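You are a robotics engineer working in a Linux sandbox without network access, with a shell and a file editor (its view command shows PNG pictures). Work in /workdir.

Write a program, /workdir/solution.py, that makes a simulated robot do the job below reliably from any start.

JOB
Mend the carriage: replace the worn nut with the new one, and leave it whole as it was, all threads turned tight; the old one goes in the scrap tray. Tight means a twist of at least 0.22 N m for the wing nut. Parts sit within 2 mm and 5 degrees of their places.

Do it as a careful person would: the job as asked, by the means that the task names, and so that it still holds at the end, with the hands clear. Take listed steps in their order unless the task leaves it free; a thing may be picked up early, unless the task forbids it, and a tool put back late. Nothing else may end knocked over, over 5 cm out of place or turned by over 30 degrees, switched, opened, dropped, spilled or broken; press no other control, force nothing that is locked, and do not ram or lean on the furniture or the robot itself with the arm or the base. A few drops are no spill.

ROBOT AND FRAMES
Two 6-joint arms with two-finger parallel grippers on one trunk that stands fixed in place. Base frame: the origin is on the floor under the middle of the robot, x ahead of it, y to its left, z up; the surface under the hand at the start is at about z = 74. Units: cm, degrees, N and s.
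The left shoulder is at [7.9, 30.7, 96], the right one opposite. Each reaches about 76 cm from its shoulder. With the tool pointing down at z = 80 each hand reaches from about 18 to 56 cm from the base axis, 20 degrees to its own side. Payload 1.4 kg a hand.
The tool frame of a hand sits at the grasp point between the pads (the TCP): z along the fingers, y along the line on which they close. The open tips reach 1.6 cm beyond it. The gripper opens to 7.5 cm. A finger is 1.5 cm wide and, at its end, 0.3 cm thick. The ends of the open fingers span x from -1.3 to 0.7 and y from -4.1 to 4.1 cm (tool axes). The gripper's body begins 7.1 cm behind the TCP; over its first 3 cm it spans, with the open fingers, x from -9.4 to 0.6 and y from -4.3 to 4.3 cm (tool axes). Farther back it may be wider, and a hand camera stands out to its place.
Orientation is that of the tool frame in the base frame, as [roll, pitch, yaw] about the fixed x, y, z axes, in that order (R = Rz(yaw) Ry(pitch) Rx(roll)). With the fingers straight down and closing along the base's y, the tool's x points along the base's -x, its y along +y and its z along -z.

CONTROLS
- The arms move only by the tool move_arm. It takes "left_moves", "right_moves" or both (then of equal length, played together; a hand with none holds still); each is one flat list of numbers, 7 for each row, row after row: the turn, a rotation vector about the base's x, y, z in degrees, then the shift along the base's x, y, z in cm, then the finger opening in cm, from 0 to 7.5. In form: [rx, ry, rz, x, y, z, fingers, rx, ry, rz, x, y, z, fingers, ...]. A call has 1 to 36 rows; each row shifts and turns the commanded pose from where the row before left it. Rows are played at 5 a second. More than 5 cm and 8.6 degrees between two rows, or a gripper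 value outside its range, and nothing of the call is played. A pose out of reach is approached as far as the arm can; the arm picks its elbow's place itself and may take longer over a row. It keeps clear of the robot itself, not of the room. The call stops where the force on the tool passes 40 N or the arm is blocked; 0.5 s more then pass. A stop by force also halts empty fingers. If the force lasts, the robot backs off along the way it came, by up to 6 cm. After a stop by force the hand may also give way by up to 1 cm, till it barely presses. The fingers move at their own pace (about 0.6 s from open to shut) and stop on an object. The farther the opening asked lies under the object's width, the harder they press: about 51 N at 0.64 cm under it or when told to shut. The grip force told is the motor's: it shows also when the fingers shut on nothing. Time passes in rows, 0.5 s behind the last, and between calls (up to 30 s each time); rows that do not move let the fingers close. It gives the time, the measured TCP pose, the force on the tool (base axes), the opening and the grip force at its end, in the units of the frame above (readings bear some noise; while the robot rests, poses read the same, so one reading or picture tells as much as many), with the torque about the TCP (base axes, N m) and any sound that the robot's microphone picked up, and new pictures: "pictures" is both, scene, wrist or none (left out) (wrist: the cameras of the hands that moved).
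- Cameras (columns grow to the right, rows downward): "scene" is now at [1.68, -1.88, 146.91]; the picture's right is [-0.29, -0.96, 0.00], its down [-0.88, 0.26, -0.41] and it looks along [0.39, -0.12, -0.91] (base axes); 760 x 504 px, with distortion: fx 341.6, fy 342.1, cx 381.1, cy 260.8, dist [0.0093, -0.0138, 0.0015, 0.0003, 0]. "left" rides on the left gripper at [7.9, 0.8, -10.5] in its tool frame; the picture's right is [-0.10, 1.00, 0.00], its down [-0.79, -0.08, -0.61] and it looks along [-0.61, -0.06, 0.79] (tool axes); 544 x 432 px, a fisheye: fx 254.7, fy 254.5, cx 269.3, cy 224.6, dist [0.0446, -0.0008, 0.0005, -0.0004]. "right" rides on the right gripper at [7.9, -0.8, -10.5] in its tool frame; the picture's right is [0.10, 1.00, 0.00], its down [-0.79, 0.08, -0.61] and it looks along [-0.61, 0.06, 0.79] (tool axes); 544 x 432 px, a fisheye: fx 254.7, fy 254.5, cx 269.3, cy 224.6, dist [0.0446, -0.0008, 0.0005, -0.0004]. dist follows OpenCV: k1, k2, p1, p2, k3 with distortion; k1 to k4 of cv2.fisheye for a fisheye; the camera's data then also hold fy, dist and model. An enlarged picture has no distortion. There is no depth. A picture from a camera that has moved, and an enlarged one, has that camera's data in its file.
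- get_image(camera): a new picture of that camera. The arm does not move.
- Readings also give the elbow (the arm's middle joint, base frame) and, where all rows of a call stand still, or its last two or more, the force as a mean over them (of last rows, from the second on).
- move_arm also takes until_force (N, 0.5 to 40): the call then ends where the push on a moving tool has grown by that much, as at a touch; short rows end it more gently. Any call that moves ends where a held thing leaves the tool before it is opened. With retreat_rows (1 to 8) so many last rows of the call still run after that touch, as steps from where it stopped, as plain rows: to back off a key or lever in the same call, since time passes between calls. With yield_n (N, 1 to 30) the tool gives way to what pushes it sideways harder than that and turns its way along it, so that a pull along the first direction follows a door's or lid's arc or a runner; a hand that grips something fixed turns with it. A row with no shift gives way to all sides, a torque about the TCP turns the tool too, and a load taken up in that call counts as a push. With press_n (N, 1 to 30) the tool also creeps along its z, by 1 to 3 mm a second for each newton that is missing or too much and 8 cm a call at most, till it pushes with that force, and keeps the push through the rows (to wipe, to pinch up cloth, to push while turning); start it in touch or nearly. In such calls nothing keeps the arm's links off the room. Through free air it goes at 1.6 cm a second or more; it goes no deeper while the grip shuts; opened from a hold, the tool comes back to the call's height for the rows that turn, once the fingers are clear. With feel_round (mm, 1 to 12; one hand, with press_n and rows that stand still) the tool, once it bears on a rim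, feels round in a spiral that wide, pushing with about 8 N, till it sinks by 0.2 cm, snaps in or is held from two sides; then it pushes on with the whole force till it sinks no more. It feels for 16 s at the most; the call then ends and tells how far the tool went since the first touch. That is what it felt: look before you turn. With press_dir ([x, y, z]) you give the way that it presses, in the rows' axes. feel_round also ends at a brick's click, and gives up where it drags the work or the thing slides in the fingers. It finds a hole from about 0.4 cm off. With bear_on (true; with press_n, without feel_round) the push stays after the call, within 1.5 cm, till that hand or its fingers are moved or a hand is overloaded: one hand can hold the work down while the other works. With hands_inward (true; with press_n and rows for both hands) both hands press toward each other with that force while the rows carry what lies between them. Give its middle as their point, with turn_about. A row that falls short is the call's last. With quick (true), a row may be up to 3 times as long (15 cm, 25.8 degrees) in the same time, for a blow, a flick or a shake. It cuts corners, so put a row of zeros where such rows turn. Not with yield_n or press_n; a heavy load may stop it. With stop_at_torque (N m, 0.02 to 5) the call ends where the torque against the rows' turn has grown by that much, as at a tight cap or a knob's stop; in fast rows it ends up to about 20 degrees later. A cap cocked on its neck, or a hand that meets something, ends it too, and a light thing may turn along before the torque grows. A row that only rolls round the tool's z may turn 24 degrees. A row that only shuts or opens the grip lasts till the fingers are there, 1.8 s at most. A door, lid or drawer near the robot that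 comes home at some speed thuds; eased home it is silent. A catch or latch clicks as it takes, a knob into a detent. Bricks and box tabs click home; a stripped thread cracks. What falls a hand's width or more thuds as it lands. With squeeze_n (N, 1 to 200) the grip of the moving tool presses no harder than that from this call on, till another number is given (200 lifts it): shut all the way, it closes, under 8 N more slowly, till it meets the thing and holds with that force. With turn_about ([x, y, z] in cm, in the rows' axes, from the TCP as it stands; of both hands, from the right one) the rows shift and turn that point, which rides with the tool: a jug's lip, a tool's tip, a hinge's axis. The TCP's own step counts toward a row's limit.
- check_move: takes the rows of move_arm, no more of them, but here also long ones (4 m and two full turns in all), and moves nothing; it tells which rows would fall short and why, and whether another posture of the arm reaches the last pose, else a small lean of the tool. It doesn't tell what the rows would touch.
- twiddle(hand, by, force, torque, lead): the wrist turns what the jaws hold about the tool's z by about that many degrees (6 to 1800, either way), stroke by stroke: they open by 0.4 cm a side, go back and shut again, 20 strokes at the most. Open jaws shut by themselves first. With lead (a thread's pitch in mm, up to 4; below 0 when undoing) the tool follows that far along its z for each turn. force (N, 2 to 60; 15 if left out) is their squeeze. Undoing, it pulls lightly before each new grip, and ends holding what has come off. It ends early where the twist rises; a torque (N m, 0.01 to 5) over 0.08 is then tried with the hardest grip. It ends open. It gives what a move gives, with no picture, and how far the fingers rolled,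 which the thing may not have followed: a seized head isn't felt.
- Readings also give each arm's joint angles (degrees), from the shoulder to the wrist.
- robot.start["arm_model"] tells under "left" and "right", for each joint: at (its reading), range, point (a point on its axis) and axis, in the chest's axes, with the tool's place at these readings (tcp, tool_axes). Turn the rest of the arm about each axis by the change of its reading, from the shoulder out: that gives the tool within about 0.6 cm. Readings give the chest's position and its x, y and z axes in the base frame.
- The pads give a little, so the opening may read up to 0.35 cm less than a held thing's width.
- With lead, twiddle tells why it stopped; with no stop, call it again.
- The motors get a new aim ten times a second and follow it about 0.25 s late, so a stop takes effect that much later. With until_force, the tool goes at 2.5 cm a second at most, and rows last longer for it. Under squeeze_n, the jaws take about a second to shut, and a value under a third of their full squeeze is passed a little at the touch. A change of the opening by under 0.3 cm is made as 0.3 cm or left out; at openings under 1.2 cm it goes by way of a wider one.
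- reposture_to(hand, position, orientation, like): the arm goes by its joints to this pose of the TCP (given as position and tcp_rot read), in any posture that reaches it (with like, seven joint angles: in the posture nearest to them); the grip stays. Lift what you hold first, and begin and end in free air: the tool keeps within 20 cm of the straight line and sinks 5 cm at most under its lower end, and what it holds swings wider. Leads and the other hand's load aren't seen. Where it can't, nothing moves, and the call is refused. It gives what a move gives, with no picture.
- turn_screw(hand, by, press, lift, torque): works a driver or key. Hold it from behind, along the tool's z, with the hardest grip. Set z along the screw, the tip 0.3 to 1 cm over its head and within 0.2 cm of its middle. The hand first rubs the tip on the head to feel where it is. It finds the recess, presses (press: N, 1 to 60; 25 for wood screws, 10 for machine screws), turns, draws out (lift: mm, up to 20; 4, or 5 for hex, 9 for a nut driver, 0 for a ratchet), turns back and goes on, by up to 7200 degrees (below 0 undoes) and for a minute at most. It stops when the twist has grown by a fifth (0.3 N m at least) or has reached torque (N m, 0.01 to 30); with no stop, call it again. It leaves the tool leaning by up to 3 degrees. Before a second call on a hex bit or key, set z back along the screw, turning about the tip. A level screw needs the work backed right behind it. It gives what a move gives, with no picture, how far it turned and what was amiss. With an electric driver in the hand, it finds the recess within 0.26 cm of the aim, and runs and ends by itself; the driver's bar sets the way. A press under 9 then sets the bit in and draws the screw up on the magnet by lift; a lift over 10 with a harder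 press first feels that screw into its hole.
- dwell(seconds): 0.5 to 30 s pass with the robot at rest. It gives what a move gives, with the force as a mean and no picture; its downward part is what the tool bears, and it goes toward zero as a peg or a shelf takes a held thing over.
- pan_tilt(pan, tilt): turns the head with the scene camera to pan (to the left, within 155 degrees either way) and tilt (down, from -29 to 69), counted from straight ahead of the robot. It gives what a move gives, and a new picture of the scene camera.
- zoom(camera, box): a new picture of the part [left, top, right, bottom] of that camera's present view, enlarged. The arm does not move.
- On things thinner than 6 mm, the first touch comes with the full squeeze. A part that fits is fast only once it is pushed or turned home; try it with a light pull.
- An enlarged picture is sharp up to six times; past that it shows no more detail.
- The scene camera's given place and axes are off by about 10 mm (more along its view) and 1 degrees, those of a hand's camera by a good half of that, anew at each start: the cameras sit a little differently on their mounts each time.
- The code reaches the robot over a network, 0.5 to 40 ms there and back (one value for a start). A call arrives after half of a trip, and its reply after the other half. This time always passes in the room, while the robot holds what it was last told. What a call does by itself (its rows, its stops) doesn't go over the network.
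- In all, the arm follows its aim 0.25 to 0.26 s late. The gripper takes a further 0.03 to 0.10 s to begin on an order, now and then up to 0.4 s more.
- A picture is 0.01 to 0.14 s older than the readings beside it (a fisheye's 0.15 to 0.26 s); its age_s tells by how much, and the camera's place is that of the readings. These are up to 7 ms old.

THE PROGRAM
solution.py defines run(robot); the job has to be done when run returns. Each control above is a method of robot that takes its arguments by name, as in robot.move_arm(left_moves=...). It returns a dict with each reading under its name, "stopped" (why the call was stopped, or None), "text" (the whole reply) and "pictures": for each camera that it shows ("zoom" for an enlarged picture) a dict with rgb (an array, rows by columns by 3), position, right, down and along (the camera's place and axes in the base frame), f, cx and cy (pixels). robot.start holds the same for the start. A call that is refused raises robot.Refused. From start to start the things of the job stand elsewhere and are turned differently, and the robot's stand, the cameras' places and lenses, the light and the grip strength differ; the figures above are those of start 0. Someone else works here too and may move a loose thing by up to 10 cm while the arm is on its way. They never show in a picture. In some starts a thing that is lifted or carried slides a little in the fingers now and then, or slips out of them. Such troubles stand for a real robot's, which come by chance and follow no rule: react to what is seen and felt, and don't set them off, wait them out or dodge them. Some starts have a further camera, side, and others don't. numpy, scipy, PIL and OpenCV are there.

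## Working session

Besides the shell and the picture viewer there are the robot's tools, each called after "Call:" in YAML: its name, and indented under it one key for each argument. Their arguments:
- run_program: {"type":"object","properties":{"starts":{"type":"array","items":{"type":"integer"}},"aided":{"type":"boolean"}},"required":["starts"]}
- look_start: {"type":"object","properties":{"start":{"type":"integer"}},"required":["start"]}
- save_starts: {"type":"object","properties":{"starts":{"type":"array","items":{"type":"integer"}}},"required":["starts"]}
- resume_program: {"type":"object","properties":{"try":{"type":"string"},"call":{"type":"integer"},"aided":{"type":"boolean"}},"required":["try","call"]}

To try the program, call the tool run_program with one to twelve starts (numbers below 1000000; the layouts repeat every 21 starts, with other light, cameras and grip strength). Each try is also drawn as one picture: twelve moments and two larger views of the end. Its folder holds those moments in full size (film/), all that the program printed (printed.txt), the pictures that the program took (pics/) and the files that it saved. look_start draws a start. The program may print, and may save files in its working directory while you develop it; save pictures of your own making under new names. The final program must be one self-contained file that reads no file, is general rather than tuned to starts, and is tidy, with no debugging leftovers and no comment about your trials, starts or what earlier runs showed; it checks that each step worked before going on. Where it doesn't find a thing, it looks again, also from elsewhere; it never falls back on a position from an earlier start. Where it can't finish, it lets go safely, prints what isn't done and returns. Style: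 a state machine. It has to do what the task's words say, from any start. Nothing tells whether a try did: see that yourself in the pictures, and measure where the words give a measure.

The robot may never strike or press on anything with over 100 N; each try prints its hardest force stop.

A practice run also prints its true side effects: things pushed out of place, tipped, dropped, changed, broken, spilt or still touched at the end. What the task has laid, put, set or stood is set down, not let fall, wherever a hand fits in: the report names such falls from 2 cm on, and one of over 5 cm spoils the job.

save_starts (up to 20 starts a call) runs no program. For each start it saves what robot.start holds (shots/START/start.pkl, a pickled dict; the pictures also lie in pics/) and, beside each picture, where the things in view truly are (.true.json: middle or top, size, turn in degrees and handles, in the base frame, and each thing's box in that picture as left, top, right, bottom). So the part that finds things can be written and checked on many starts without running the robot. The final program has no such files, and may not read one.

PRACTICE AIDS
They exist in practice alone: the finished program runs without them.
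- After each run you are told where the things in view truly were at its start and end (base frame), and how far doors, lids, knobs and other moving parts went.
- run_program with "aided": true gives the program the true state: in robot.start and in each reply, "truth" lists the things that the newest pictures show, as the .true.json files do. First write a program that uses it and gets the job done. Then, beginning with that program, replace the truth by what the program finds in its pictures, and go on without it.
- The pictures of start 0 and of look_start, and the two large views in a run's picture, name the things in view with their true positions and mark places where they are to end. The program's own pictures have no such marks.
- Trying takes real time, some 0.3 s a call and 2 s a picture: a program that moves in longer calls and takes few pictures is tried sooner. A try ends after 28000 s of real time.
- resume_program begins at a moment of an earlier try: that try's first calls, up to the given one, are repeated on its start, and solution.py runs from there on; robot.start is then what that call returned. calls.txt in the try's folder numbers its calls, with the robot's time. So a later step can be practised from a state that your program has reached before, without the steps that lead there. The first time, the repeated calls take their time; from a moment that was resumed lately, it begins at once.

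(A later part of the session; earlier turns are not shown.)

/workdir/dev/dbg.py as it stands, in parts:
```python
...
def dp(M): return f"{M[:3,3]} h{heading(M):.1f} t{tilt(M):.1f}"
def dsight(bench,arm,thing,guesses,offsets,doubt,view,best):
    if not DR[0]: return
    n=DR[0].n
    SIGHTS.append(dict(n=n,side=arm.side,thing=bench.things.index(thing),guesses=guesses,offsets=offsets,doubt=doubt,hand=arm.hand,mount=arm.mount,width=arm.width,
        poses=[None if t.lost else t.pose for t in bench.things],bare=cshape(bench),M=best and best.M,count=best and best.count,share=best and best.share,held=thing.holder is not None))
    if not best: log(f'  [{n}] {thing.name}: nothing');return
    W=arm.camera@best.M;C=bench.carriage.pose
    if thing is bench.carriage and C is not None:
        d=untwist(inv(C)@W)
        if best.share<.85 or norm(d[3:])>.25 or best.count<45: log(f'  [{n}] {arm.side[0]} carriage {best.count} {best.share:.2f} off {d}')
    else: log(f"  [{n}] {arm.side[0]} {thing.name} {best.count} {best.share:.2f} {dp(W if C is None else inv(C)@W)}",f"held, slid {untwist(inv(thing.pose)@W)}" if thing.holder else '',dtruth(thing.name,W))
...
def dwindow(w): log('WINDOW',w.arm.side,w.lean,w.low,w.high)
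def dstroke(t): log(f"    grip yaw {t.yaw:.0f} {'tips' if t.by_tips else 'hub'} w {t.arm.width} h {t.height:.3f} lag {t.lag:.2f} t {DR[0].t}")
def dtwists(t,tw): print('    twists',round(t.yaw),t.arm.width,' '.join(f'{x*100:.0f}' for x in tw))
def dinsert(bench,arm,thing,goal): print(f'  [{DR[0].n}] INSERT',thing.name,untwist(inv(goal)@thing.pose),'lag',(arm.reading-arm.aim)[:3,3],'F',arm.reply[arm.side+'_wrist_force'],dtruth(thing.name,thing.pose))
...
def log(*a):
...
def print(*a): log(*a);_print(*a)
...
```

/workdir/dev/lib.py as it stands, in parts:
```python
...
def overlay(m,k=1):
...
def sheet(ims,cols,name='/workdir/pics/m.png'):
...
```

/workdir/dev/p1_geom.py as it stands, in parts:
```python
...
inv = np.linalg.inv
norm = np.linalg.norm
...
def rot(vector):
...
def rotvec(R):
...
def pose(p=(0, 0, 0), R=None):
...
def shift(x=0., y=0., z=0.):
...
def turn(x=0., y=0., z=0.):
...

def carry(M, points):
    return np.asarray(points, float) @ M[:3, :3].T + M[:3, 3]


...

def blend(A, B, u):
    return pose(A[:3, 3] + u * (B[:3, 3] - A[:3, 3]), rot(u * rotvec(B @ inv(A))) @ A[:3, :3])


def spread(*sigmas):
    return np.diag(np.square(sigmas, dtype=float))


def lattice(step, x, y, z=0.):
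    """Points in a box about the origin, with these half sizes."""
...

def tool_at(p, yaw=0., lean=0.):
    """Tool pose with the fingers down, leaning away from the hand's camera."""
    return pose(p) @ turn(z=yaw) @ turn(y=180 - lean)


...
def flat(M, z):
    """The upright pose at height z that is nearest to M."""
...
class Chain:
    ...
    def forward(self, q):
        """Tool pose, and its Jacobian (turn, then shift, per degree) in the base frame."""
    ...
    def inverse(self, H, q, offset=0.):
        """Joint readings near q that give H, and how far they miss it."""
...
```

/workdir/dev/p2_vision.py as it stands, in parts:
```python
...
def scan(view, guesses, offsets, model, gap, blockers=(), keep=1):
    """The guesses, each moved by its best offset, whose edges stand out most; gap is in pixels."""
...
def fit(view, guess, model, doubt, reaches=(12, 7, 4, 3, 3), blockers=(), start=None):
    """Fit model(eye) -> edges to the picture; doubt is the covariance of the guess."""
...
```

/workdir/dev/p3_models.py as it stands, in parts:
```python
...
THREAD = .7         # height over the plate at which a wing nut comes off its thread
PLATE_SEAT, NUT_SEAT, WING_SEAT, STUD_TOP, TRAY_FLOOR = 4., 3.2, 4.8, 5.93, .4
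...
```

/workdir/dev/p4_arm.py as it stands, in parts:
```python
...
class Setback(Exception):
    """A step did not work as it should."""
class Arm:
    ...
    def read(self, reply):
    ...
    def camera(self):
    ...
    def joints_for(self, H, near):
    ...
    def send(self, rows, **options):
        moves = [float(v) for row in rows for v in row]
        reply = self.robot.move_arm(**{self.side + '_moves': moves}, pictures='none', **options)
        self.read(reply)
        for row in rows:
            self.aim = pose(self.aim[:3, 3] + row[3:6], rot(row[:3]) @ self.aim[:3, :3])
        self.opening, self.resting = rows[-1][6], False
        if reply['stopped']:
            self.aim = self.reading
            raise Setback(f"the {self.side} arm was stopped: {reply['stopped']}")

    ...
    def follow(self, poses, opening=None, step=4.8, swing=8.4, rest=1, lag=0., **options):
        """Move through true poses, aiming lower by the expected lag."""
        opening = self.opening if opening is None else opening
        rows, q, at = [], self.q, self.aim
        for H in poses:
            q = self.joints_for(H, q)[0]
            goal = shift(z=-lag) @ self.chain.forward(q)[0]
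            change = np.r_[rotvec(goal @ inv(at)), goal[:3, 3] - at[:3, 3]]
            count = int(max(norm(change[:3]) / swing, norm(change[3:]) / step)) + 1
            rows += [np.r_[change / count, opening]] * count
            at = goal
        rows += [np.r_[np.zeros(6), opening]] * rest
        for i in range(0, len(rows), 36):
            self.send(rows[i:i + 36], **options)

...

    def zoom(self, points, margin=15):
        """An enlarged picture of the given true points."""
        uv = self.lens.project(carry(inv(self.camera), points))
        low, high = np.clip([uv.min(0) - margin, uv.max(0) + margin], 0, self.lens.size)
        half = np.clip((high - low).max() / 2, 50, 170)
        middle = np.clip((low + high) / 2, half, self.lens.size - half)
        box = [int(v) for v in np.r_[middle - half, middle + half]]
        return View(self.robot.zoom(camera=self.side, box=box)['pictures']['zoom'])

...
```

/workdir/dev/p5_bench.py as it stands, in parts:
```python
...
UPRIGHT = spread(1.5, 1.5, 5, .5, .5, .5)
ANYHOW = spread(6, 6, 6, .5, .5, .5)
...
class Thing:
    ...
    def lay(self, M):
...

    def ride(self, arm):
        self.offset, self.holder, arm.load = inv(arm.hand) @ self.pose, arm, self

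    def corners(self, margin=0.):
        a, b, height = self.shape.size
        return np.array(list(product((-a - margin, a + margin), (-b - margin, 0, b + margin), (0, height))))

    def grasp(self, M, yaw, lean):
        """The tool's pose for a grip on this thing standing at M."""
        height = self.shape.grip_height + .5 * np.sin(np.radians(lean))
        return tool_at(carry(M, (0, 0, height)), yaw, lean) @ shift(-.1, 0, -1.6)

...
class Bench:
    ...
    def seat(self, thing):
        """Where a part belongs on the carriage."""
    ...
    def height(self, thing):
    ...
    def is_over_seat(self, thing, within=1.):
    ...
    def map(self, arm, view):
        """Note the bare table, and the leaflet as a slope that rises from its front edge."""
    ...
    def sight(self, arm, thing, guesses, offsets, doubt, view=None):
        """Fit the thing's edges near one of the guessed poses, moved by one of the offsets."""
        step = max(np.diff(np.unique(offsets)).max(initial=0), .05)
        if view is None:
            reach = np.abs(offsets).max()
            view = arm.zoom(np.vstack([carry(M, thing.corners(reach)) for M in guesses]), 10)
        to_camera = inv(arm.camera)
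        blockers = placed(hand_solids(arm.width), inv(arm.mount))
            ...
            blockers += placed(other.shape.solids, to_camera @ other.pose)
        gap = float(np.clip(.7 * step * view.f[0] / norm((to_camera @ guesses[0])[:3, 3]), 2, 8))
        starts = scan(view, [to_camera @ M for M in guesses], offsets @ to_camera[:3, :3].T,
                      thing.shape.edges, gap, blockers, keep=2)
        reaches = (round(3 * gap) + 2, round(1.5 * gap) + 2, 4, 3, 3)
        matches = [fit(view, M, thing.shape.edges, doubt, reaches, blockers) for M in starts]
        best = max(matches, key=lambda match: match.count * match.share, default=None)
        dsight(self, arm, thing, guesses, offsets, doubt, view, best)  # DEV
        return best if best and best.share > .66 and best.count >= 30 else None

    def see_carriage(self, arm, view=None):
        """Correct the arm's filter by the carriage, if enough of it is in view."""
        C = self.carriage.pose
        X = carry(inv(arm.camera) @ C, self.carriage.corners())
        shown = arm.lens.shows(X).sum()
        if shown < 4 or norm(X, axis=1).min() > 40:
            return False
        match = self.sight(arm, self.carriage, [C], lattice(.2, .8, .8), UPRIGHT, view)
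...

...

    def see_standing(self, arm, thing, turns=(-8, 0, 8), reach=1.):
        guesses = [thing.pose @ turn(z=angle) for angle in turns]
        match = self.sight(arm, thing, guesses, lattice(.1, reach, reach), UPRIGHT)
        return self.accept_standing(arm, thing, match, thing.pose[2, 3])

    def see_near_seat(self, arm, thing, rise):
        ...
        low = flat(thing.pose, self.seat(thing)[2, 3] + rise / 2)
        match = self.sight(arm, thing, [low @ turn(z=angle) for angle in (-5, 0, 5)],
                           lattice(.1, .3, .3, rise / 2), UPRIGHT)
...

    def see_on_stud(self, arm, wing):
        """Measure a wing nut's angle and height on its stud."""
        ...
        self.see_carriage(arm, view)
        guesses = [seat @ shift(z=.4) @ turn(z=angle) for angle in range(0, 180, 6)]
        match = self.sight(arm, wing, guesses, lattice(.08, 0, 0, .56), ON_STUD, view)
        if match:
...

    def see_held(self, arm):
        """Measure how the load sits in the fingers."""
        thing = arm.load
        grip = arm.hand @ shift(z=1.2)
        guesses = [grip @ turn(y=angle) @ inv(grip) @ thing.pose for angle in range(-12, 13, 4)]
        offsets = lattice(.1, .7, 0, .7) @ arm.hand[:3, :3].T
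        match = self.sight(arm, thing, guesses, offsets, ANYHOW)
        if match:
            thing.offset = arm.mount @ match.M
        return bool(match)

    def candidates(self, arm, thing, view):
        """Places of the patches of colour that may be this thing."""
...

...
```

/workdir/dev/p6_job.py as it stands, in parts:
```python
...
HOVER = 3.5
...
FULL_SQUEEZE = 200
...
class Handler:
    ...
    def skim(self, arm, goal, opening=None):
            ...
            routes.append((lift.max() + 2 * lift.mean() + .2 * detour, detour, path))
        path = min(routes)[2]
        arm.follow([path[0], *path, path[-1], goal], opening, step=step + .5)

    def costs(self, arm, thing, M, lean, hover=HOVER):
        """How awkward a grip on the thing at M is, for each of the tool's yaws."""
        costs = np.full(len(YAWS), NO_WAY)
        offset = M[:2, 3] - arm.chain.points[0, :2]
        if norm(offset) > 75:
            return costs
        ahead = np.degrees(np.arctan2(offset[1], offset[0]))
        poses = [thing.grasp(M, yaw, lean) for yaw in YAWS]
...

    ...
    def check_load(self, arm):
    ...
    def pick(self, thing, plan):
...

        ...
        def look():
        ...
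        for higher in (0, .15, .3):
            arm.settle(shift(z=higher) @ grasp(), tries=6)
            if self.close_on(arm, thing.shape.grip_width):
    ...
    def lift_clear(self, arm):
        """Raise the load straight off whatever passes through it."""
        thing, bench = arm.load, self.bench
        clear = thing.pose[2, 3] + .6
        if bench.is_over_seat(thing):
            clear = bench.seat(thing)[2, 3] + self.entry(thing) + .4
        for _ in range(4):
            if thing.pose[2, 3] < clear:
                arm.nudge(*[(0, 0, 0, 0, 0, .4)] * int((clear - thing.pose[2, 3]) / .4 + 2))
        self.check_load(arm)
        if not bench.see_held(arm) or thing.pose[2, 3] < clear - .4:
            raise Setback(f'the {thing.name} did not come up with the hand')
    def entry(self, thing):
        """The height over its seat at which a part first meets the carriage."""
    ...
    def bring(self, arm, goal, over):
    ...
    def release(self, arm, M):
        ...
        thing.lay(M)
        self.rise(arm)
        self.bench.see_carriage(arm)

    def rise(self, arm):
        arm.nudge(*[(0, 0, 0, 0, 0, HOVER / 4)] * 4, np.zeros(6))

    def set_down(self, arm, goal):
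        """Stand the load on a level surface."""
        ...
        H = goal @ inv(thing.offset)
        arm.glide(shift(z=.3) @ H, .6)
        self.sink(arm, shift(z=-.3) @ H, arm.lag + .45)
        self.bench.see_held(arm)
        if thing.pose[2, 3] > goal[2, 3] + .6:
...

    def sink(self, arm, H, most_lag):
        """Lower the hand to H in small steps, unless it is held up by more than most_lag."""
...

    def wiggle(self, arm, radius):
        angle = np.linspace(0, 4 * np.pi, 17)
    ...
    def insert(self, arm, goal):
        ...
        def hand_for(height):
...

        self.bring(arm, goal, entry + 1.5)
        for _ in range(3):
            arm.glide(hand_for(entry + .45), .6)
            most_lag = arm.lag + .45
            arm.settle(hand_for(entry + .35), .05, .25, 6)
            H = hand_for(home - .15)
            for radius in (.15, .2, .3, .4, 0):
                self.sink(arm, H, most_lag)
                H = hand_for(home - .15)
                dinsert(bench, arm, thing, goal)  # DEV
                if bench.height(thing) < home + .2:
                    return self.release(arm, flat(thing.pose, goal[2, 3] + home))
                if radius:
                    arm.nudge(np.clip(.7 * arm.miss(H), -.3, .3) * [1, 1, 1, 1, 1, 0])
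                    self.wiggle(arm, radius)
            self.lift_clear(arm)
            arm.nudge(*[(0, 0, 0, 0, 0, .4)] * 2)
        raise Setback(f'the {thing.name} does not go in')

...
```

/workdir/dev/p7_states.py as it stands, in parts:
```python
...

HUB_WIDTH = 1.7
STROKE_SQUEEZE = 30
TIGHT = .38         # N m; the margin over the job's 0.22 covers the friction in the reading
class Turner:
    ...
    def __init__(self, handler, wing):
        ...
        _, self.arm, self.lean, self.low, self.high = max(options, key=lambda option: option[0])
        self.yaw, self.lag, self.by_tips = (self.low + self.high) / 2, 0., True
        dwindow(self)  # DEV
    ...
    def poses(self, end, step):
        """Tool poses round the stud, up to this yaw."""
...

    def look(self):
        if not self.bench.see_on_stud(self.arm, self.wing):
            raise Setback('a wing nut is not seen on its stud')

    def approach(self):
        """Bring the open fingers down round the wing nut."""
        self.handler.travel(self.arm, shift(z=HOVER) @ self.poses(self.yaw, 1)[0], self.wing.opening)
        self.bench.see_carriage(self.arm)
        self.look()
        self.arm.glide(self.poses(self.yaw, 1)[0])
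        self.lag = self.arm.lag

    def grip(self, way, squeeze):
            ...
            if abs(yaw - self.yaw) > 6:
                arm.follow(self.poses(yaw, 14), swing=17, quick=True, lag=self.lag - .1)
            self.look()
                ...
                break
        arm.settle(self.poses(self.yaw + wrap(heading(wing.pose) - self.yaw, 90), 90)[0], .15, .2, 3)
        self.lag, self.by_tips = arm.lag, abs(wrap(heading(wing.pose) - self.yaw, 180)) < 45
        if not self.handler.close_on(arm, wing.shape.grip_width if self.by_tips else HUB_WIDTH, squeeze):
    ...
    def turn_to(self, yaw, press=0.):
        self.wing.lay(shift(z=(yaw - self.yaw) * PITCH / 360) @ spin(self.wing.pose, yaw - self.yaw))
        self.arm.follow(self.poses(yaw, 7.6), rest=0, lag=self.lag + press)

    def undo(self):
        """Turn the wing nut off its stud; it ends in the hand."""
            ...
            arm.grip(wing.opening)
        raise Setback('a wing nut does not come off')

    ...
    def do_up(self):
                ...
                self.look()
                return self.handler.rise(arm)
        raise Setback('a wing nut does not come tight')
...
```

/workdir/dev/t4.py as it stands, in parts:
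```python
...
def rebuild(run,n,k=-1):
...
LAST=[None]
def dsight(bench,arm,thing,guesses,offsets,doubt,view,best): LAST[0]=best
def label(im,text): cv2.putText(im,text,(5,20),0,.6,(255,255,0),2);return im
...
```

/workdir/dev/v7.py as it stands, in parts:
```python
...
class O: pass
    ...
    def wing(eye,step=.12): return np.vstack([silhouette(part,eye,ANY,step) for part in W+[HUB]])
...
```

View /workdir/pics/m.png

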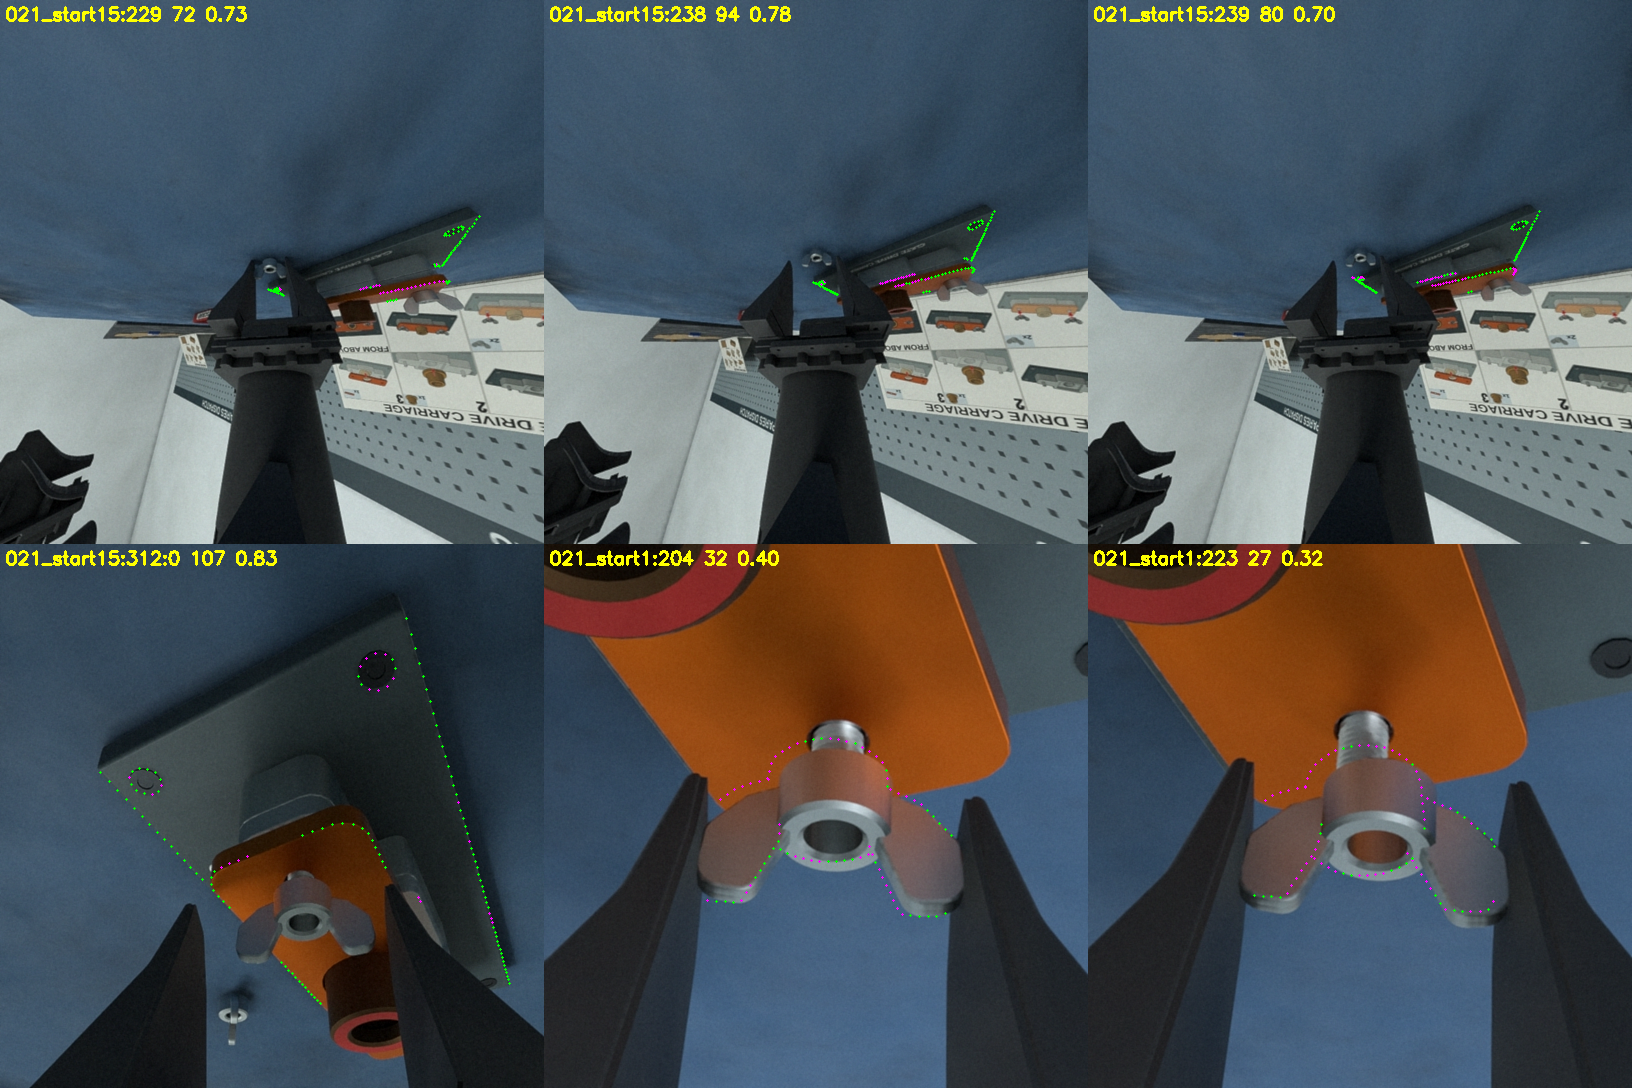

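```bash
cd /workdir/dev; mkdir -p bak; cp p?_*.py bak/; python3 - <<'E'
import re
def sub(f,a,b,n=1):
    s=open(f).read();assert s.count(a)>=1,(f,a);open(f,'w').write(s.replace(a,b) if n==0 else s.replace(a,b,n))
def between(f,a,b,new):
    s=open(f).read();i=s.index(a);j=s.index(b,i);open(f,'w').write(s[:i]+new+s[j:])

# ---- arm
between('p4_arm.py',"        if reply['stopped']:\n","    def zoom(",'''        if reply['stopped'] or 'out of reach' in reply['text']:
            self.aim = self.reading
            raise Setback(f"the {self.side} arm was stopped: {reply['stopped'] or 'out of reach'}")

    @property
    def lag(self):
        """How far friction and load keep the hand from its commanded pose."""
        return step_to(self.aim, self.reading)

    def follow(self, poses, lag, opening=None, step=4.8, swing=8.4, **options):
        """Move through true poses, allowing for this lag."""
        opening = self.opening if opening is None else opening
        rows, q, at = [], self.q, self.aim
        for H in poses:
            q = self.joints_for(stepped(H, -lag), q)[0]
            goal = self.chain.forward(q)[0]
            change = step_to(at, goal)
            count = int(max(norm(change[:3]) / swing, norm(change[3:]) / step)) + 1
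            rows += [np.r_[change / count, opening]] * count
            at = goal
        for i in range(0, len(rows), 36):
            self.send(rows[i:i + 36], **options)

    def glide(self, goal):
        """A short move that starts and ends gently, so that the soft arm does not swing."""
        count = 4 + int(1.3 * norm(self.miss(goal)[3:]))
        eased = np.sin(np.linspace(0, np.pi / 2, count + 1)[1:]) ** 2
        self.follow([blend(self.hand, goal, u) for u in eased], self.lag)

    def nudge(self, *changes):
        """One small turn and shift of the commanded pose for each row."""
        self.follow([stepped(self.hand, change) for change in np.cumsum(changes, axis=0)], self.lag)

    def lift(self, height):
        self.glide(shift(z=height) @ self.hand)

    def grip(self, opening, **options):
        self.send([np.r_[np.zeros(6), opening]], **options)

    def miss(self, H):
        return step_to(self.hand, H)

    def settle(self, H, across=.1, up=.12, tries=6):
        """Work the joints' friction out of the hand's pose."""
        for _ in range(tries):
            miss = self.miss(H)
            if norm(miss[3:5]) < across and abs(miss[5]) < up and norm(miss[:3]) < 8 * across:
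                return
            self.nudge(*[np.clip(miss * [.7, .7, .7, .8, .8, 1], -1, 1) / 4] * 4)

    def creep(self, H, step, give):
        """Go straight up or down to H, steering against drift, until the hand is held back by `give` cm."""
        way, steered, held = np.sign(self.miss(H)[5]), np.zeros(5), 0.
        for _ in range(40):
            miss = self.miss(H)
            if way * miss[5] < .05 or held > give:
                return
            steer = np.clip(steered + np.clip(.6 * miss[:5], -step, step), -.7 * give, .7 * give) - steered
            stride = np.clip(way * miss[5], step / 2, step)
            self.nudge(*[np.r_[steer, way * stride] / 3] * 3)
            steered, held = steered + steer, max(0, held + stride - 2 * way * (miss[5] - self.miss(H)[5]))

''')
sub('p1_geom.py','def carry(M','''def step_to(A, B):
    """The turn and the shift, in base axes, that take A to B."""
    return np.r_[rotvec(B @ inv(A)), B[:3, 3] - A[:3, 3]]


def stepped(A, step):
    return pose(A[:3, 3] + step[3:], rot(step[:3]) @ A[:3, :3])


def carry(M''')
between('p1_geom.py','def blend(','def spread(','''def blend(A, B, u):
    return stepped(A, u * step_to(A, B))


''')
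sub('p4_arm.py',"self.aim = pose(self.aim[:3, 3] + row[3:6], rot(row[:3]) @ self.aim[:3, :3])","self.aim = stepped(self.aim, row[:6])")

# ---- bench
between('p5_bench.py',"    def ride(self","    def corners(",'''    def ride(self, arm):
        """The closing fingers have centred the thing and squared it to their pads."""
        offset = inv(arm.hand) @ self.pose
        middle, square = carry(offset, (0, 0, self.shape.grip_height)), np.zeros(3)
        if self.shape.grip_yaw is not None:
            across = (offset @ turn(z=self.shape.grip_yaw))[:3, 1]
            square = np.degrees(np.cross(across * np.sign(across[1]), (0, 1, 0)))
        self.offset = pose(middle * (1, 0, 1)) @ turn(*square) @ pose(-middle) @ offset
        self.holder, arm.load = arm, self

''')
between('p5_bench.py',"        gap = float(np.clip(","    def see_carriage(",'''        gap = float(np.clip(.7 * step * view.f[0] / norm((to_camera @ guesses[0])[:3, 3]), 2, 8))
        model, offsets = thing.shape.edges, offsets @ to_camera[:3, :3].T
        best = fit(view, to_camera @ guesses[0], model, doubt, (10, 6, 4, 3, 3), blockers)
        starts = [to_camera @ M for M in guesses]
        for _ in range(1 + (thing is self.new)):
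            if best.share > .92 and best.count >= 50:
                break
            for M in scan(view, starts, offsets, model, gap, blockers, keep=3):
                match = fit(view, M, model, doubt, (round(3 * gap) + 2, round(1.5 * gap) + 2, 4, 3, 3), blockers)
                best = max(best, match, key=lambda match: match.count * match.share)
            starts, offsets = [best.M @ turn(z=angle) for angle in range(0, 180, 6)], lattice(.05, .05, .05, .05)
        dsight(self, arm, thing, guesses, None, doubt, view, best)  # DEV
        return best if best.share > .72 and best.count >= 30 else None

''')
sub('p5_bench.py',"        dsight(self, arm, thing, guesses, None,","        dsight(self, arm, thing, guesses, doffsets,")
sub('p5_bench.py',"        step = max(np.diff(np.unique(offsets))","        doffsets = offsets  # DEV\n        step = max(np.diff(np.unique(offsets))")
sub('p5_bench.py',"""        if shown < 4 or norm(X, axis=1).min() > 40:
""","""        eye = (inv(C) @ arm.camera)[:3, 3]
        if shown < 4 or norm(eye) > 48 or eye[2] < WING_SEAT + .35 * norm(eye[:2]):
""")
between('p5_bench.py',"    def see_held(","    def candidates(",'''    def see_held(self, arm):
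        """Measure how the load sits in the fingers."""
        thing, grip = arm.load, arm.hand @ shift(z=1.2)
        for turns, reach in ((sweep(12, 4), .6), (sweep(40, 5), 1.2)):
            guesses = [grip @ turn(y=angle) @ inv(grip) @ thing.pose for angle in turns]
            match = self.sight(arm, thing, guesses, lattice(.1, reach, 0, reach) @ arm.hand[:3, :3].T, ANYHOW)
            if match:
                thing.offset = arm.mount @ match.M
                return True
        return False

''')
sub('p1_geom.py','def tool_at(','''def sweep(limit, step):
    """Values up to the limit on either side of zero, the smallest first."""
    return sorted(np.arange(-limit, limit + step / 2, step), key=abs)


def tool_at(''')
sub('p5_bench.py',"def see_standing(self, arm, thing, turns=(-8, 0, 8), reach=1.):\n        guesses = [thing.pose @ turn(z=angle) for angle in turns]\n        match = self.sight(arm, thing, guesses, lattice(.1, reach, reach), UPRIGHT)",
 "def see_standing(self, arm, thing):\n        guesses = [thing.pose @ turn(z=angle) for angle in sweep(8, 8)]\n        match = self.sight(arm, thing, guesses, lattice(.1, 1, 1), UPRIGHT)")
sub('p5_bench.py',"for angle in (-5, 0, 5)],","for angle in sweep(5, 5)],")
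sub('p5_bench.py',"        guesses = [seat @ shift(z=.4) @ turn(z=angle) for angle in range(0, 180, 6)]\n","        guesses = [seat @ shift(z=.4) @ turn(z=angle) for angle in range(0, 180, 6)]\n")

# ---- handler
between('p6_job.py',"        path = min(routes)[2]","    def costs(",'''        path = min(routes)[2]
        if path[0, 2, 3] > arm.hand[2, 3] + .3:
            arm.glide(path[0])
        lag = np.r_[arm.lag[:5], min(arm.lag[5], 0)] * bool(arm.load)
        arm.follow([blend(path[0], path[1], .4), *path[1:-1], blend(path[-2], path[-1], .6), path[-1]], lag, opening,
                   step + .5)
        if abs(arm.miss(goal)[5]) > .8:
            arm.glide(goal)

''')
between('p6_job.py',"        clear = thing.pose[2, 3] + .6","        self.check_load(arm)\n        if not bench.see_held(arm) or",'''        clear = thing.pose[2, 3] + .6
        if bench.is_over_seat(thing):
            clear = bench.seat(thing)[2, 3] + self.entry(thing) + .4
        if thing.pose[2, 3] < clear:
            arm.creep(shift(z=clear - thing.pose[2, 3]) @ arm.hand, .8, 3.)
''')
sub('p6_job.py',"arm.settle(shift(z=higher) @ grasp(), tries=6)","arm.settle(shift(z=higher) @ grasp())")
between('p6_job.py',"        self.rise(arm)\n        self.bench.see_carriage(arm)\n\n    def rise","    def set_down(",'''        arm.lift(HOVER)
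        self.bench.see_carriage(arm)

''')
sub('p6_job.py',"        arm.glide(shift(z=.3) @ H, .6)\n        self.sink(arm, shift(z=-.3) @ H, arm.lag + .45)\n","        arm.glide(shift(z=.3) @ H)\n        arm.creep(shift(z=-.3) @ H, .4, .7)\n")
between('p6_job.py',"    def sink(","    def wiggle(","")
between('p6_job.py',"        self.bring(arm, goal, entry + 1.5)","        raise Setback(f'the {thing.name} does not go in')",'''        self.bring(arm, goal, entry + 1.5)
        for _ in range(3):
            arm.glide(hand_for(entry + .5))
            arm.settle(hand_for(entry + .35), .05, .25)
            H = hand_for(home - .15)
            for radius in (.2, .3, .4, 0):
                arm.creep(H, .3, .8 if radius == .2 else .3)
                H = hand_for(home - .15)
                dinsert(bench, arm, thing, goal)  # DEV
                if bench.height(thing) < home + .2:
                    return self.release(arm, flat(thing.pose, goal[2, 3] + home))
                if radius:
                    self.wiggle(arm, radius)
            self.lift_clear(arm)
''')

# ---- turner
sub('p7_states.py',"self.yaw, self.lag, self.by_tips = (self.low + self.high) / 2, 0., True","self.yaw, self.sag, self.by_tips = (self.low + self.high) / 2, 0., True")
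between('p7_states.py',"    def look(self):","    def approach(",'''    def look(self):
        for _ in range(3):
            if self.bench.see_on_stud(self.arm, self.wing):
                return
            self.arm.grip(self.arm.opening)
            self.bench.see_carriage(self.arm)
        raise Setback('a wing nut is not seen on its stud')

''')
sub('p7_states.py',"        self.lag = self.arm.lag\n","        self.sag = -self.arm.lag[5]\n")
sub('p7_states.py',"arm.follow(self.poses(yaw, 14), swing=17, quick=True, lag=self.lag - .1)","poses = self.poses(yaw, 14)\n                arm.follow(poses + poses[-1:], DOWN * (self.sag + .1), swing=17, quick=True)")
sub('p7_states.py',", 90)[0], .15, .2, 3)\n        self.lag, self.by_tips = arm.lag,",", 90)[0], .15, .2, 4)\n        self.sag, self.by_tips = -arm.lag[5],")
sub('p7_states.py',"self.arm.follow(self.poses(yaw, 7.6), rest=0, lag=self.lag + press)","self.arm.follow(self.poses(yaw, 7.6), DOWN * (self.sag - press))")
sub('p7_states.py',"HUB_WIDTH = 1.7\n","DOWN = np.array([0, 0, 0, 0, 0, -1.])\nHUB_WIDTH = 1.7\n")
between('p7_states.py',"    def undo(self):","        raise Setback('a wing nut does not come off')",'''    def comes_off(self):
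        """Pull lightly; the hand goes back down if the thread still holds."""
        arm, before = self.arm, self.arm.hand
        self.wing.ride(arm)
        resting, lag = self.wing.pose, arm.lag
        arm.lift(2.3)
        dtug(arm, before)  # DEV
        if arm.hand[2, 3] > before[2, 3] + .85:
            return True
        self.wing.lay(resting)
        arm.follow([shift(z=z) @ before for z in (1.8, 1.2, .6, .2, 0)], lag)
        return False

    def undo(self):
        """Turn the wing nut off its stud; it ends in the hand."""
        arm = self.arm
        self.approach()
        for _ in range(45):
            self.grip(1, FULL_SQUEEZE if self.height < .1 else STROKE_SQUEEZE)
            nearly_off = self.height > THREAD - .22
            self.turn_to(self.high, .3 * nearly_off)
            if nearly_off and self.by_tips and self.comes_off():
                arm.grip(0, squeeze_n=FULL_SQUEEZE)
                return self.handler.lift_clear(arm)
            arm.grip(self.wing.opening)
''')
sub('p7_states.py',"return self.handler.rise(arm)","return arm.lift(HOVER)")
sub('p7_states.py',"            self.rise(arm)\n","            arm.lift(HOVER)\n")
sub('dbg.py',"lag {t.lag:.2f}","sag {t.sag:.2f}")
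sub('dbg.py',"def dtwists(","def dtug(arm,before): log(f'    [{DR[0].n}] tug {arm.hand[2,3]-before[2,3]:.2f} F',arm.reply[arm.side+'_wrist_force'])\ndef dtwists(")
sub('dbg.py',"    if not best: log","    if not best.count: log")
E
grep -n "rise\|\.sink\|\.lag\b" p?_*.py; python3 build.py x2.py; python3 t4.py 021_start4:0 2>/dev/null; grep -n "new nut" ../runs/021_start4/detail.txt | cut -c1-200 | head -50
```

```text
p4_arm.py:115:        self.follow([blend(self.hand, goal, u) for u in eased], self.lag)
p4_arm.py:119:        self.follow([stepped(self.hand, change) for change in np.cumsum(changes, axis=0)], self.lag)
p5_bench.py:123:        """Note the bare table, and the leaflet as a slope that rises from its front edge."""
p5_bench.py:197:    def see_near_seat(self, arm, thing, rise):
p5_bench.py:198:        """Measure a part that lies on the carriage, up to rise over its seat."""
p5_bench.py:199:        low = flat(thing.pose, self.seat(thing)[2, 3] + rise / 2)
p5_bench.py:201:                           lattice(.1, .3, .3, rise / 2), UPRIGHT)
p6_job.py:60:        lag = np.r_[arm.lag[:5], min(arm.lag[5], 0)] * bool(arm.load)
p7_states.py:54:        self.sag = -self.arm.lag[5]
p7_states.py:70:        self.sag, self.by_tips = -arm.lag[5], abs(wrap(heading(wing.pose) - self.yaw, 180)) < 45
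p7_states.py:83:        resting, lag = self.wing.pose, arm.lag
p7_states.py:107:        """Turn on in small steps until the twist rises."""
3:  [6] l new nut 83 0.78 [-14.11  11.93   0.39] h13.5 t1.5  [([34.4, 23.9, 76.0], -9.0, 0)]
106:PLAN new nut (2.32, 'left', 12, -8, '[47.98 12.03 77.2 ] h-2.2 t0.0')
108:  [293] l new nut 76 0.72 [-13.95  11.94  -0.  ] h21.7 t0.4  [([34.4, 23.9, 76.0], -9.0, 0)]
111:  [297] l new nut 74 0.70 [-13.96  12.02   0.03] h22.0 t0.0  [([34.4, 23.9, 76.0], -9.0, 0)]
112:  [302] l new nut 52 0.74 [-14.69  12.17   1.42] h23.3 t1.6 held, slid [-0.24  0.27  1.31 -0.02  0.01  0.04] [([33.8, 24.1, 77.3], -10.0, 2)]
113:  [306] l new nut 53 0.76 [-0.62  0.69  4.72] h0.6 t2.0 held, slid [ 0.15  0.02 -0.08  0.    0.01 -0.01] [([48.0, 12.6, 80.6], -32.0, 2)]
114:  [309] l new nut 53 0.76 [-0.6   0.32  4.44] h0.7 t1.6 held, slid [-0.11  0.1   0.37 -0.01 -0.01  0.01] [([48.0, 12.3, 80.3], -33.0, 2)]
115:  [317] l new nut 52 0.74 [-0.02 -0.01  4.33] h-0.2 t0.2 held, slid [ 0.09 -0.04 -0.06  0.    0.01  0.  ] [([48.6, 12.0, 80.2], -33.0, 0)]
116:  [323] l new nut 54 0.77 [-0.21  0.02  4.14] h0.1 t0.5 held, slid [ 0.01  0.01  0.02 -0.    0.    0.  ] [([48.3, 12.0, 80.0], -33.0, 1)]
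117:  [323] INSERT new nut [-0.07 -0.53  0.09 -0.21  0.02  0.94] lag [-0.31  0.27 -0.05] F [3.0, -0.9, 2.2] [([48.3, 12.0, 80.0], -33.0, 1)]
118:  [327] l new nut 52 0.74 [-0.14 -0.08  4.14] h0.2 t0.2 held, slid [ 0.05 -0.02  0.07  0.    0.   -0.  ] [([48.4, 11.9, 80.0], -33.0, 0)]
119:  [327] INSERT new nut [ 0.06 -0.23  0.15 -0.14 -0.08  0.94] lag [-0.38  0.21 -0.02] F [3.0, -0.9, 1.4] [([48.4, 11.9, 80.0], -33.0, 0)]
120:  [331] l new nut 52 0.74 [-0.04 -0.12  4.12] h-0.1 t0.2 held, slid [ 0.01  0.01  0.09 -0.    0.    0.  ] [([48.5, 11.8, 80.0], -33.0, 0)]
121:  [331] INSERT new nut [-0.04 -0.16 -0.05 -0.04 -0.12  0.92] lag [-0.34  0.17 -0.07] F [-2.0, 1.8, 0.3] [([48.5, 11.8, 80.0], -33.0, 0)]
122:  [335] l new nut 53 0.76 [ 0.18 -0.08  4.09] h0.0 t0.5 held, slid [ 0.02 -0.03 -0.08  0.01  0.   -0.  ] [([48.7, 11.9, 80.0], -33.0, 1)]
123:  [335] INSERT new nut [ 0.08 -0.54  0.    0.18 -0.08  0.89] lag [-0.21  0.11 -0.11] F [-5.2, 2.9, -1.4] [([48.7, 11.9, 80.0], -33.0, 1)]
124:  [339] l new nut 53 0.76 [ 0.18 -0.04  4.11] h-0.2 t0.3 held, slid [-0.04  0.03 -0.06 -0.01 -0.    0.  ] [([48.7, 11.9, 80.0], -33.0, 0)]
125:  [339] INSERT new nut [-0.21 -0.27 -0.16  0.18 -0.04  0.91] lag [-0.03  0.18 -0.04] F [5.8, -1.4, -0.5] [([48.7, 11.9, 80.0], -33.0, 0)]
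126:  [342] l new nut 53 0.76 [-0.57  0.16  4.54] h0.0 t1.6 held, slid [-0.15  0.11  0.29 -0.01 -0.01 -0.  ] [([48.0, 12.2, 80.4], -33.0, 1)]
127:  [345] l new nut 53 0.76 [-0.53  0.23  5.2 ] h0.8 t1.6 held, slid [ 0.14 -0.16  0.62  0.02  0.01 -0.01] [([48.1, 12.2, 81.1], -33.0, 2)]
128:  [348] l new nut 53 0.75 [-0.49  0.25  5.14] h3.6 t1.5 held, slid [ 0.03 -0.04  3.18  0.    0.    0.  ] [([48.1, 12.2, 81.0], -34.0, 1)]
129:  [356] l new nut 54 0.76 [-0.03  0.02  4.12] h3.3 t0.1 held, slid [ 0.08  0.02  3.12  0.    0.   -0.01] [([48.5, 12.0, 80.0], -37.0, 0)]
130:  [362] l new nut 56 0.78 [-0.14  0.05  4.13] h3.7 t0.5 held, slid [-0.1   0.12  0.79 -0.01 -0.    0.01] [([48.4, 12.0, 80.0], -37.0, 1)]
131:  [362] INSERT new nut [-0.21 -0.42  3.71 -0.14  0.05  0.93] lag [-0.31  0.16 -0.  ] F [2.8, -1.3, 1.7] [([48.4, 12.0, 80.0], -37.0, 1)]
132:  [366] l new nut 55 0.77 [-0.12 -0.    4.11] h5.8 t0.2 held, slid [ 0.02 -0.08  3.06  0.01  0.   -0.  ] [([48.4, 12.0, 80.0], -39.0, 0)]
133:  [366] INSERT new nut [-0.18  0.05  5.76 -0.12 -0.    0.91] lag [-0.3   0.3   0.02] F [-2.9, 1.0, -1.1] [([48.4, 12.0, 80.0], -39.0, 0)]
134:  [370] l new nut 54 0.77 [-0.06  0.    4.12] h5.7 t0.4 held, slid [ 0.08 -0.    0.39 -0.    0.    0.  ] [([48.5, 12.0, 80.0], -39.0, 0)]
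135:  [370] INSERT new nut [ 0.25 -0.25  5.74 -0.06  0.    0.92] lag [-0.38  0.22 -0.01] F [-4.9, 1.3, 0.0] [([48.5, 12.0, 80.0], -39.0, 0)]
136:  [374] l new nut 54 0.77 [ 0.15 -0.08  4.1 ] h8.0 t0.4 held, slid [-0.04  0.01  2.5   0.    0.    0.  ] [([48.7, 11.9, 80.0], -39.0, 1)]
137:  [374] INSERT new nut [ 0.03 -0.43  8.02  0.15 -0.08  0.9 ] lag [-0.23  0.13  0.01] F [3.7, -1.8, 0.6] [([48.7, 11.9, 80.0], -39.0, 1)]
138:  [378] l new nut 55 0.77 [ 0.21 -0.04  4.09] h10.1 t0.3 held, slid [-0.04  0.09  2.75 -0.   -0.   -0.  ] [([48.7, 11.9, 80.0], -40.0, 1)]
139:  [378] INSERT new nut [-0.13 -0.29 10.14  0.21 -0.04  0.89] lag [-0.07  0.17 -0.03] F [-2.2, 0.0, 1.4] [([48.7, 11.9, 80.0], -40.0, 1)]
140:  [381] l new nut 56 0.79 [-0.46  0.25  4.48] h12.0 t1.4 held, slid [-0.03 -0.02  1.94  0.   -0.01 -0.01] [([48.1, 12.2, 80.4], -40.0, 1)]
141:  [384] l new nut 55 0.77 [-0.44  0.21  5.26] h14.4 t1.5 held, slid [-0.08  0.08  2.32 -0.01 -0.    0.  ] [([48.1, 12.2, 81.1], -40.0, 1)]
142:  [387] l new nut 57 0.80 [-0.48  0.44  4.96] h0.5 t1.7 held, slid [ 0.02  0.03 -0.14 -0.01  0.01  0.01] [([48.1, 12.4, 80.9], -54.0, 1)]
143:  [395] l new nut 56 0.80 [-0.06  0.01  4.14] h1.3 t0.2 held, slid [ 0.05 -0.09  1.53  0.01  0.   -0.  ] [([48.5, 12.0, 80.0], -54.0, 0)]
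144:  [400] l new nut 57 0.81 [-0.04 -0.    4.16] h3.5 t1.0 held, slid [ 0.08 -0.21  2.47  0.02 -0.   -0.  ] [([48.4, 12.0, 80.0], -55.0, 1)]
145:  [400] INSERT new nut [-0.2  -0.95  3.48 -0.04 -0.    0.96] lag [-0.28  0.33 -0.04] F [-0.8, 0.7, -0.6] [([48.4, 12.0, 80.0], -55.0, 1)]
146:  [404] l new nut 58 0.81 [-0.06 -0.06  4.14] h5.8 t0.3 held, slid [-0.1   0.19  2.82 -0.01 -0.01 -0.  ] [([48.4, 11.9, 80.0], -55.0, 1)]
147:  [404] INSERT new nut [-0.12 -0.3   5.76 -0.06 -0.06  0.94] lag [-0.34  0.25 -0.05] F [-2.1, 1.1, -1.5] [([48.4, 11.9, 80.0], -55.0, 1)]
148:  [408] l new nut 57 0.83 [-0.03 -0.11  4.13] h8.0 t0.2 held, slid [ 0.04 -0.03  2.53 -0.    0.    0.  ] [([48.5, 11.8, 80.0], -55.0, 0)]
149:  [408] INSERT new nut [-0.19 -0.09  8.02 -0.03 -0.11  0.93] lag [-0.33  0.27 -0.06] F [1.2, -1.3, -1.5] [([48.5, 11.8, 80.0], -55.0, 0)]
150:  [412] l new nut 58 0.83 [ 0.06 -0.12  4.13] h9.0 t0.2 held, slid [ 0.02 -0.02  1.7  -0.    0.    0.  ] [([48.6, 11.8, 80.0], -56.0, 0)]
151:  [412] INSERT new nut [ 0.05 -0.23  8.97  0.06 -0.12  0.93] lag [-0.3   0.12 -0.07] F [-0.2, 1.1, -1.3] [([48.6, 11.8, 80.0], -56.0, 0)]
152:  [416] l new nut 59 0.82 [ 0.21 -0.02  4.09] h10.3 t0.4 held, slid [-0.07  0.09  1.73 -0.   -0.01 -0.  ] [([48.7, 11.9, 80.0], -57.0, 1)]
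153:  [416] INSERT new nut [-0.31 -0.3  10.32  0.21 -0.02  0.89] lag [-0.13  0.2  -0.11] F [-1.1, 0.8, -0.3] [([48.7, 11.9, 80.0], -57.0, 1)]
154:  [419] l new nut 60 0.85 [-0.48  0.2   4.61] h13.6 t1.2 held, slid [ 0.06 -0.19  3.3   0.01  0.   -0.  ] [([48.1, 12.2, 80.4], -57.0, 1)]
155:seat_new_nut: the new nut does not go in
167:<run_path>.Setback: the new nut does not go in
170:  [421] l new nut 60 0.86 [-0.47  0.15  5.33] h17.5 t1.2 held, slid [-0.03  0.03  4.05  0.   -0.01 -0.  ] [([48.0, 12.2, 81.1], -57.0, 1)]
```

```bash
cd /workdir/dev; cat > ed.py <<'E'
def sub(f,a,b,n=1):
    s=open(f).read();assert s.count(a)>=1,(f,a);open(f,'w').write(s.replace(a,b) if n==0 else s.replace(a,b,n))
def between(f,a,b,new):
    s=open(f).read();i=s.index(a);j=s.index(b,i) if b else len(s);open(f,'w').write(s[:i]+new+s[j:])
E
python3 - <<'E'
exec(open('ed.py').read())
sub('p4_arm.py',"""            q = self.joints_for(stepped(H, -lag), q)[0]
            goal = self.chain.forward(q)[0]
""","""            q = self.joints_for(H, q)[0]
            goal = self.chain.forward(self.chain.inverse(stepped(self.chain.forward(q)[0], -lag), q)[0])[0]
""")
E
cat > t5.py <<'E'
exec(open('t4.py').read().split("if __name__")[0])
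ims=[]
for arg in sys.argv[1:]:
    run,*n=arg.split(':');b,a,t,s,v,log=rebuild(run,*map(int,n))
    t0=time.time()
    if t.holder:
        t.ride(a);b.see_held(a)
    else: b.sight(a,t,s['guesses'],s['offsets'],s['doubt'],v)
    m=LAST[0];print(arg,m.count,round(m.share,2),dp(a.camera@m.M),round(time.time()-t0,2))
    ims.append(label(overlay(m) if hasattr(m,'debug') else v.rgb.astype(np.uint8),f'{arg} {m and m.count} {m and m.share:.2f}'))
sheet(ims,3)
E
python3 t5.py 021_start4:6 021_start4:293 021_start4:302 021_start4:317 021_start1:204 021_start1:213 021_start1:223 021_start4:421 021_start4:356
```

```text
Traceback (most recent call last):
  File "/workdir/dev/t5.py", line 9, in <module>
    m=LAST[0];print(arg,m.count,round(m.share,2),dp(a.camera@m.M),round(time.time()-t0,2))
              ~~~~~^^^^^^^^^^^^^^^^^^^^^^^^^^^^^^^^^^^^^^^^^^^^^^^^^^^^^^^^^^^^^^^^^^^^^^^
  File "<string>", line 56, in print
TypeError: 'list' object is not callable
```

View /workdir/pics/m.png

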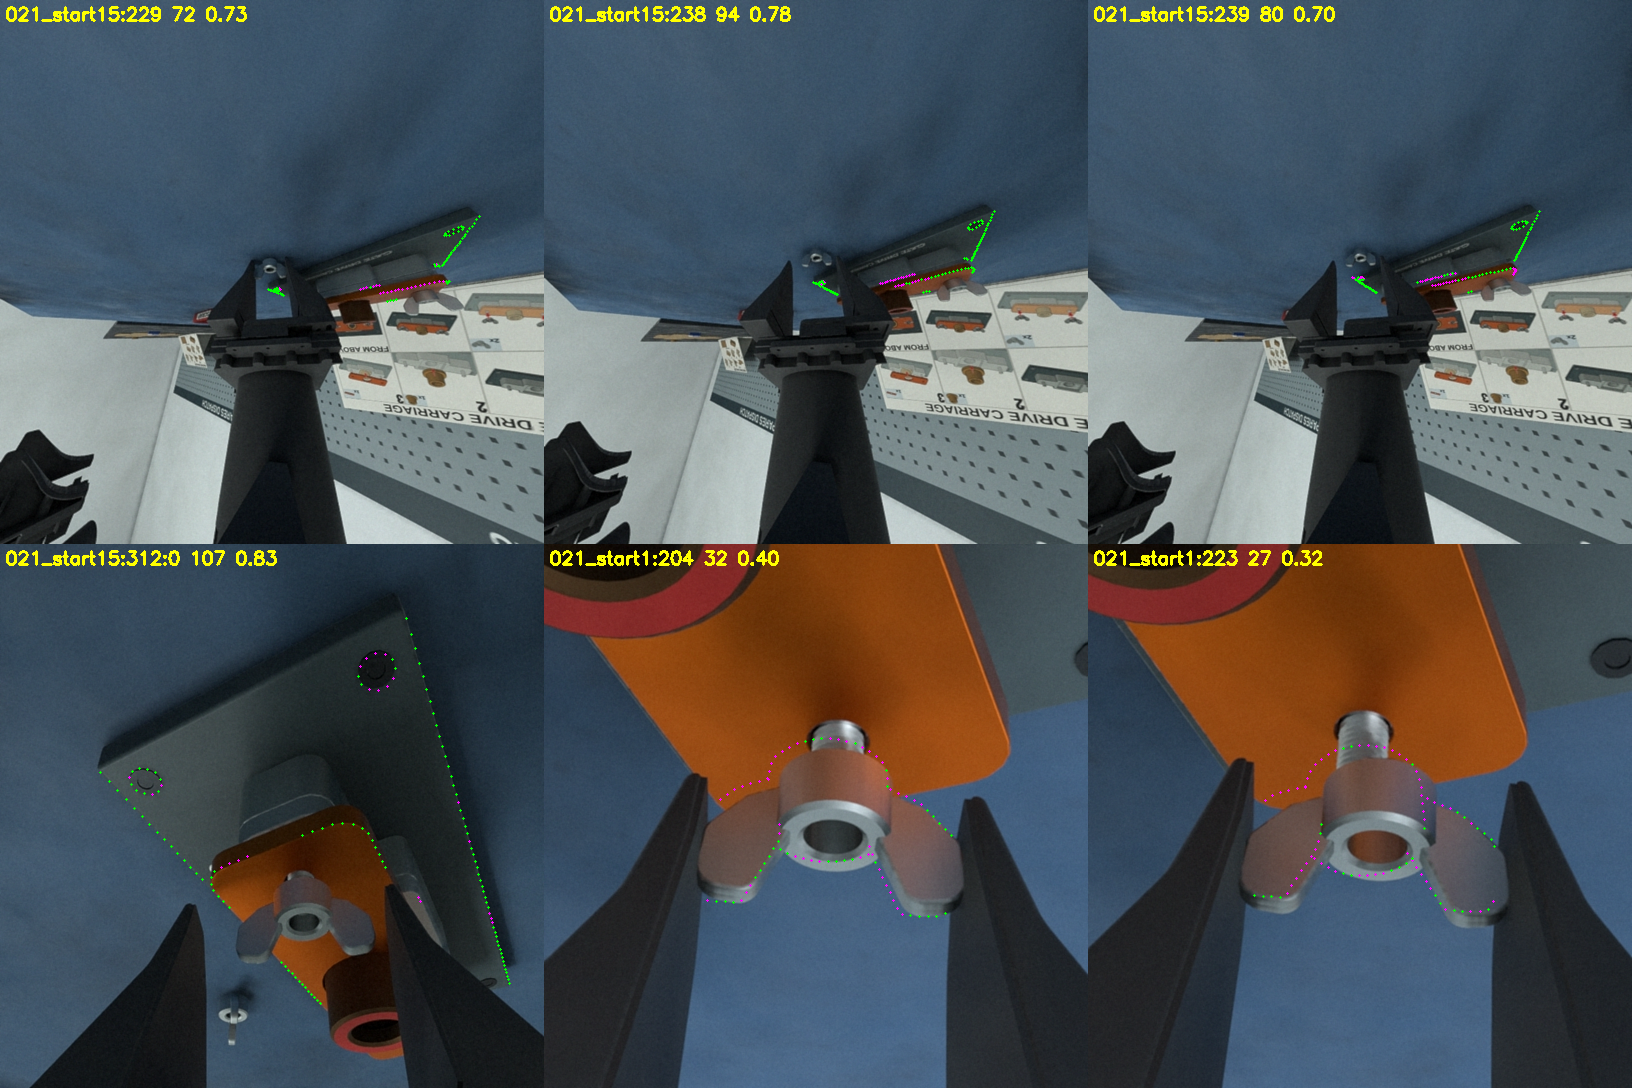

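```bash
cd /workdir/dev; echo "print=_print" >> lib.py; python3 t5.py 021_start4:6 021_start4:293 021_start4:302 021_start4:317 021_start1:204 021_start1:213 021_start1:223 021_start4:421 021_start4:356
```

```text
021_start4:6 99 0.94 [34.32 24.47 74.43] h78.7 t1.6 0.46
021_start4:293 102 0.97 [34.5  24.51 73.99] h78.5 t0.4 0.31
021_start4:302 68 0.99 [33.79 24.76 75.41] h77.7 t1.5 0.29
021_start4:317 68 0.99 [47.99 12.02 78.31] h54.5 t0.3 0.28
021_start1:204 79 0.99 [48.13  0.47 79.53] h-113.6 t1.3 0.13
021_start1:213 80 1.0 [48.16  0.51 79.54] h127.3 t1.6 0.03
021_start1:223 75 0.95 [47.68  0.15 80.33] h-111.9 t1.0 0.14
021_start4:421 68 0.99 [47.53 12.21 79.32] h31.8 t1.1 0.24
021_start4:356 70 1.0 [47.96 12.04 78.11] h49.7 t0.0 0.24
```

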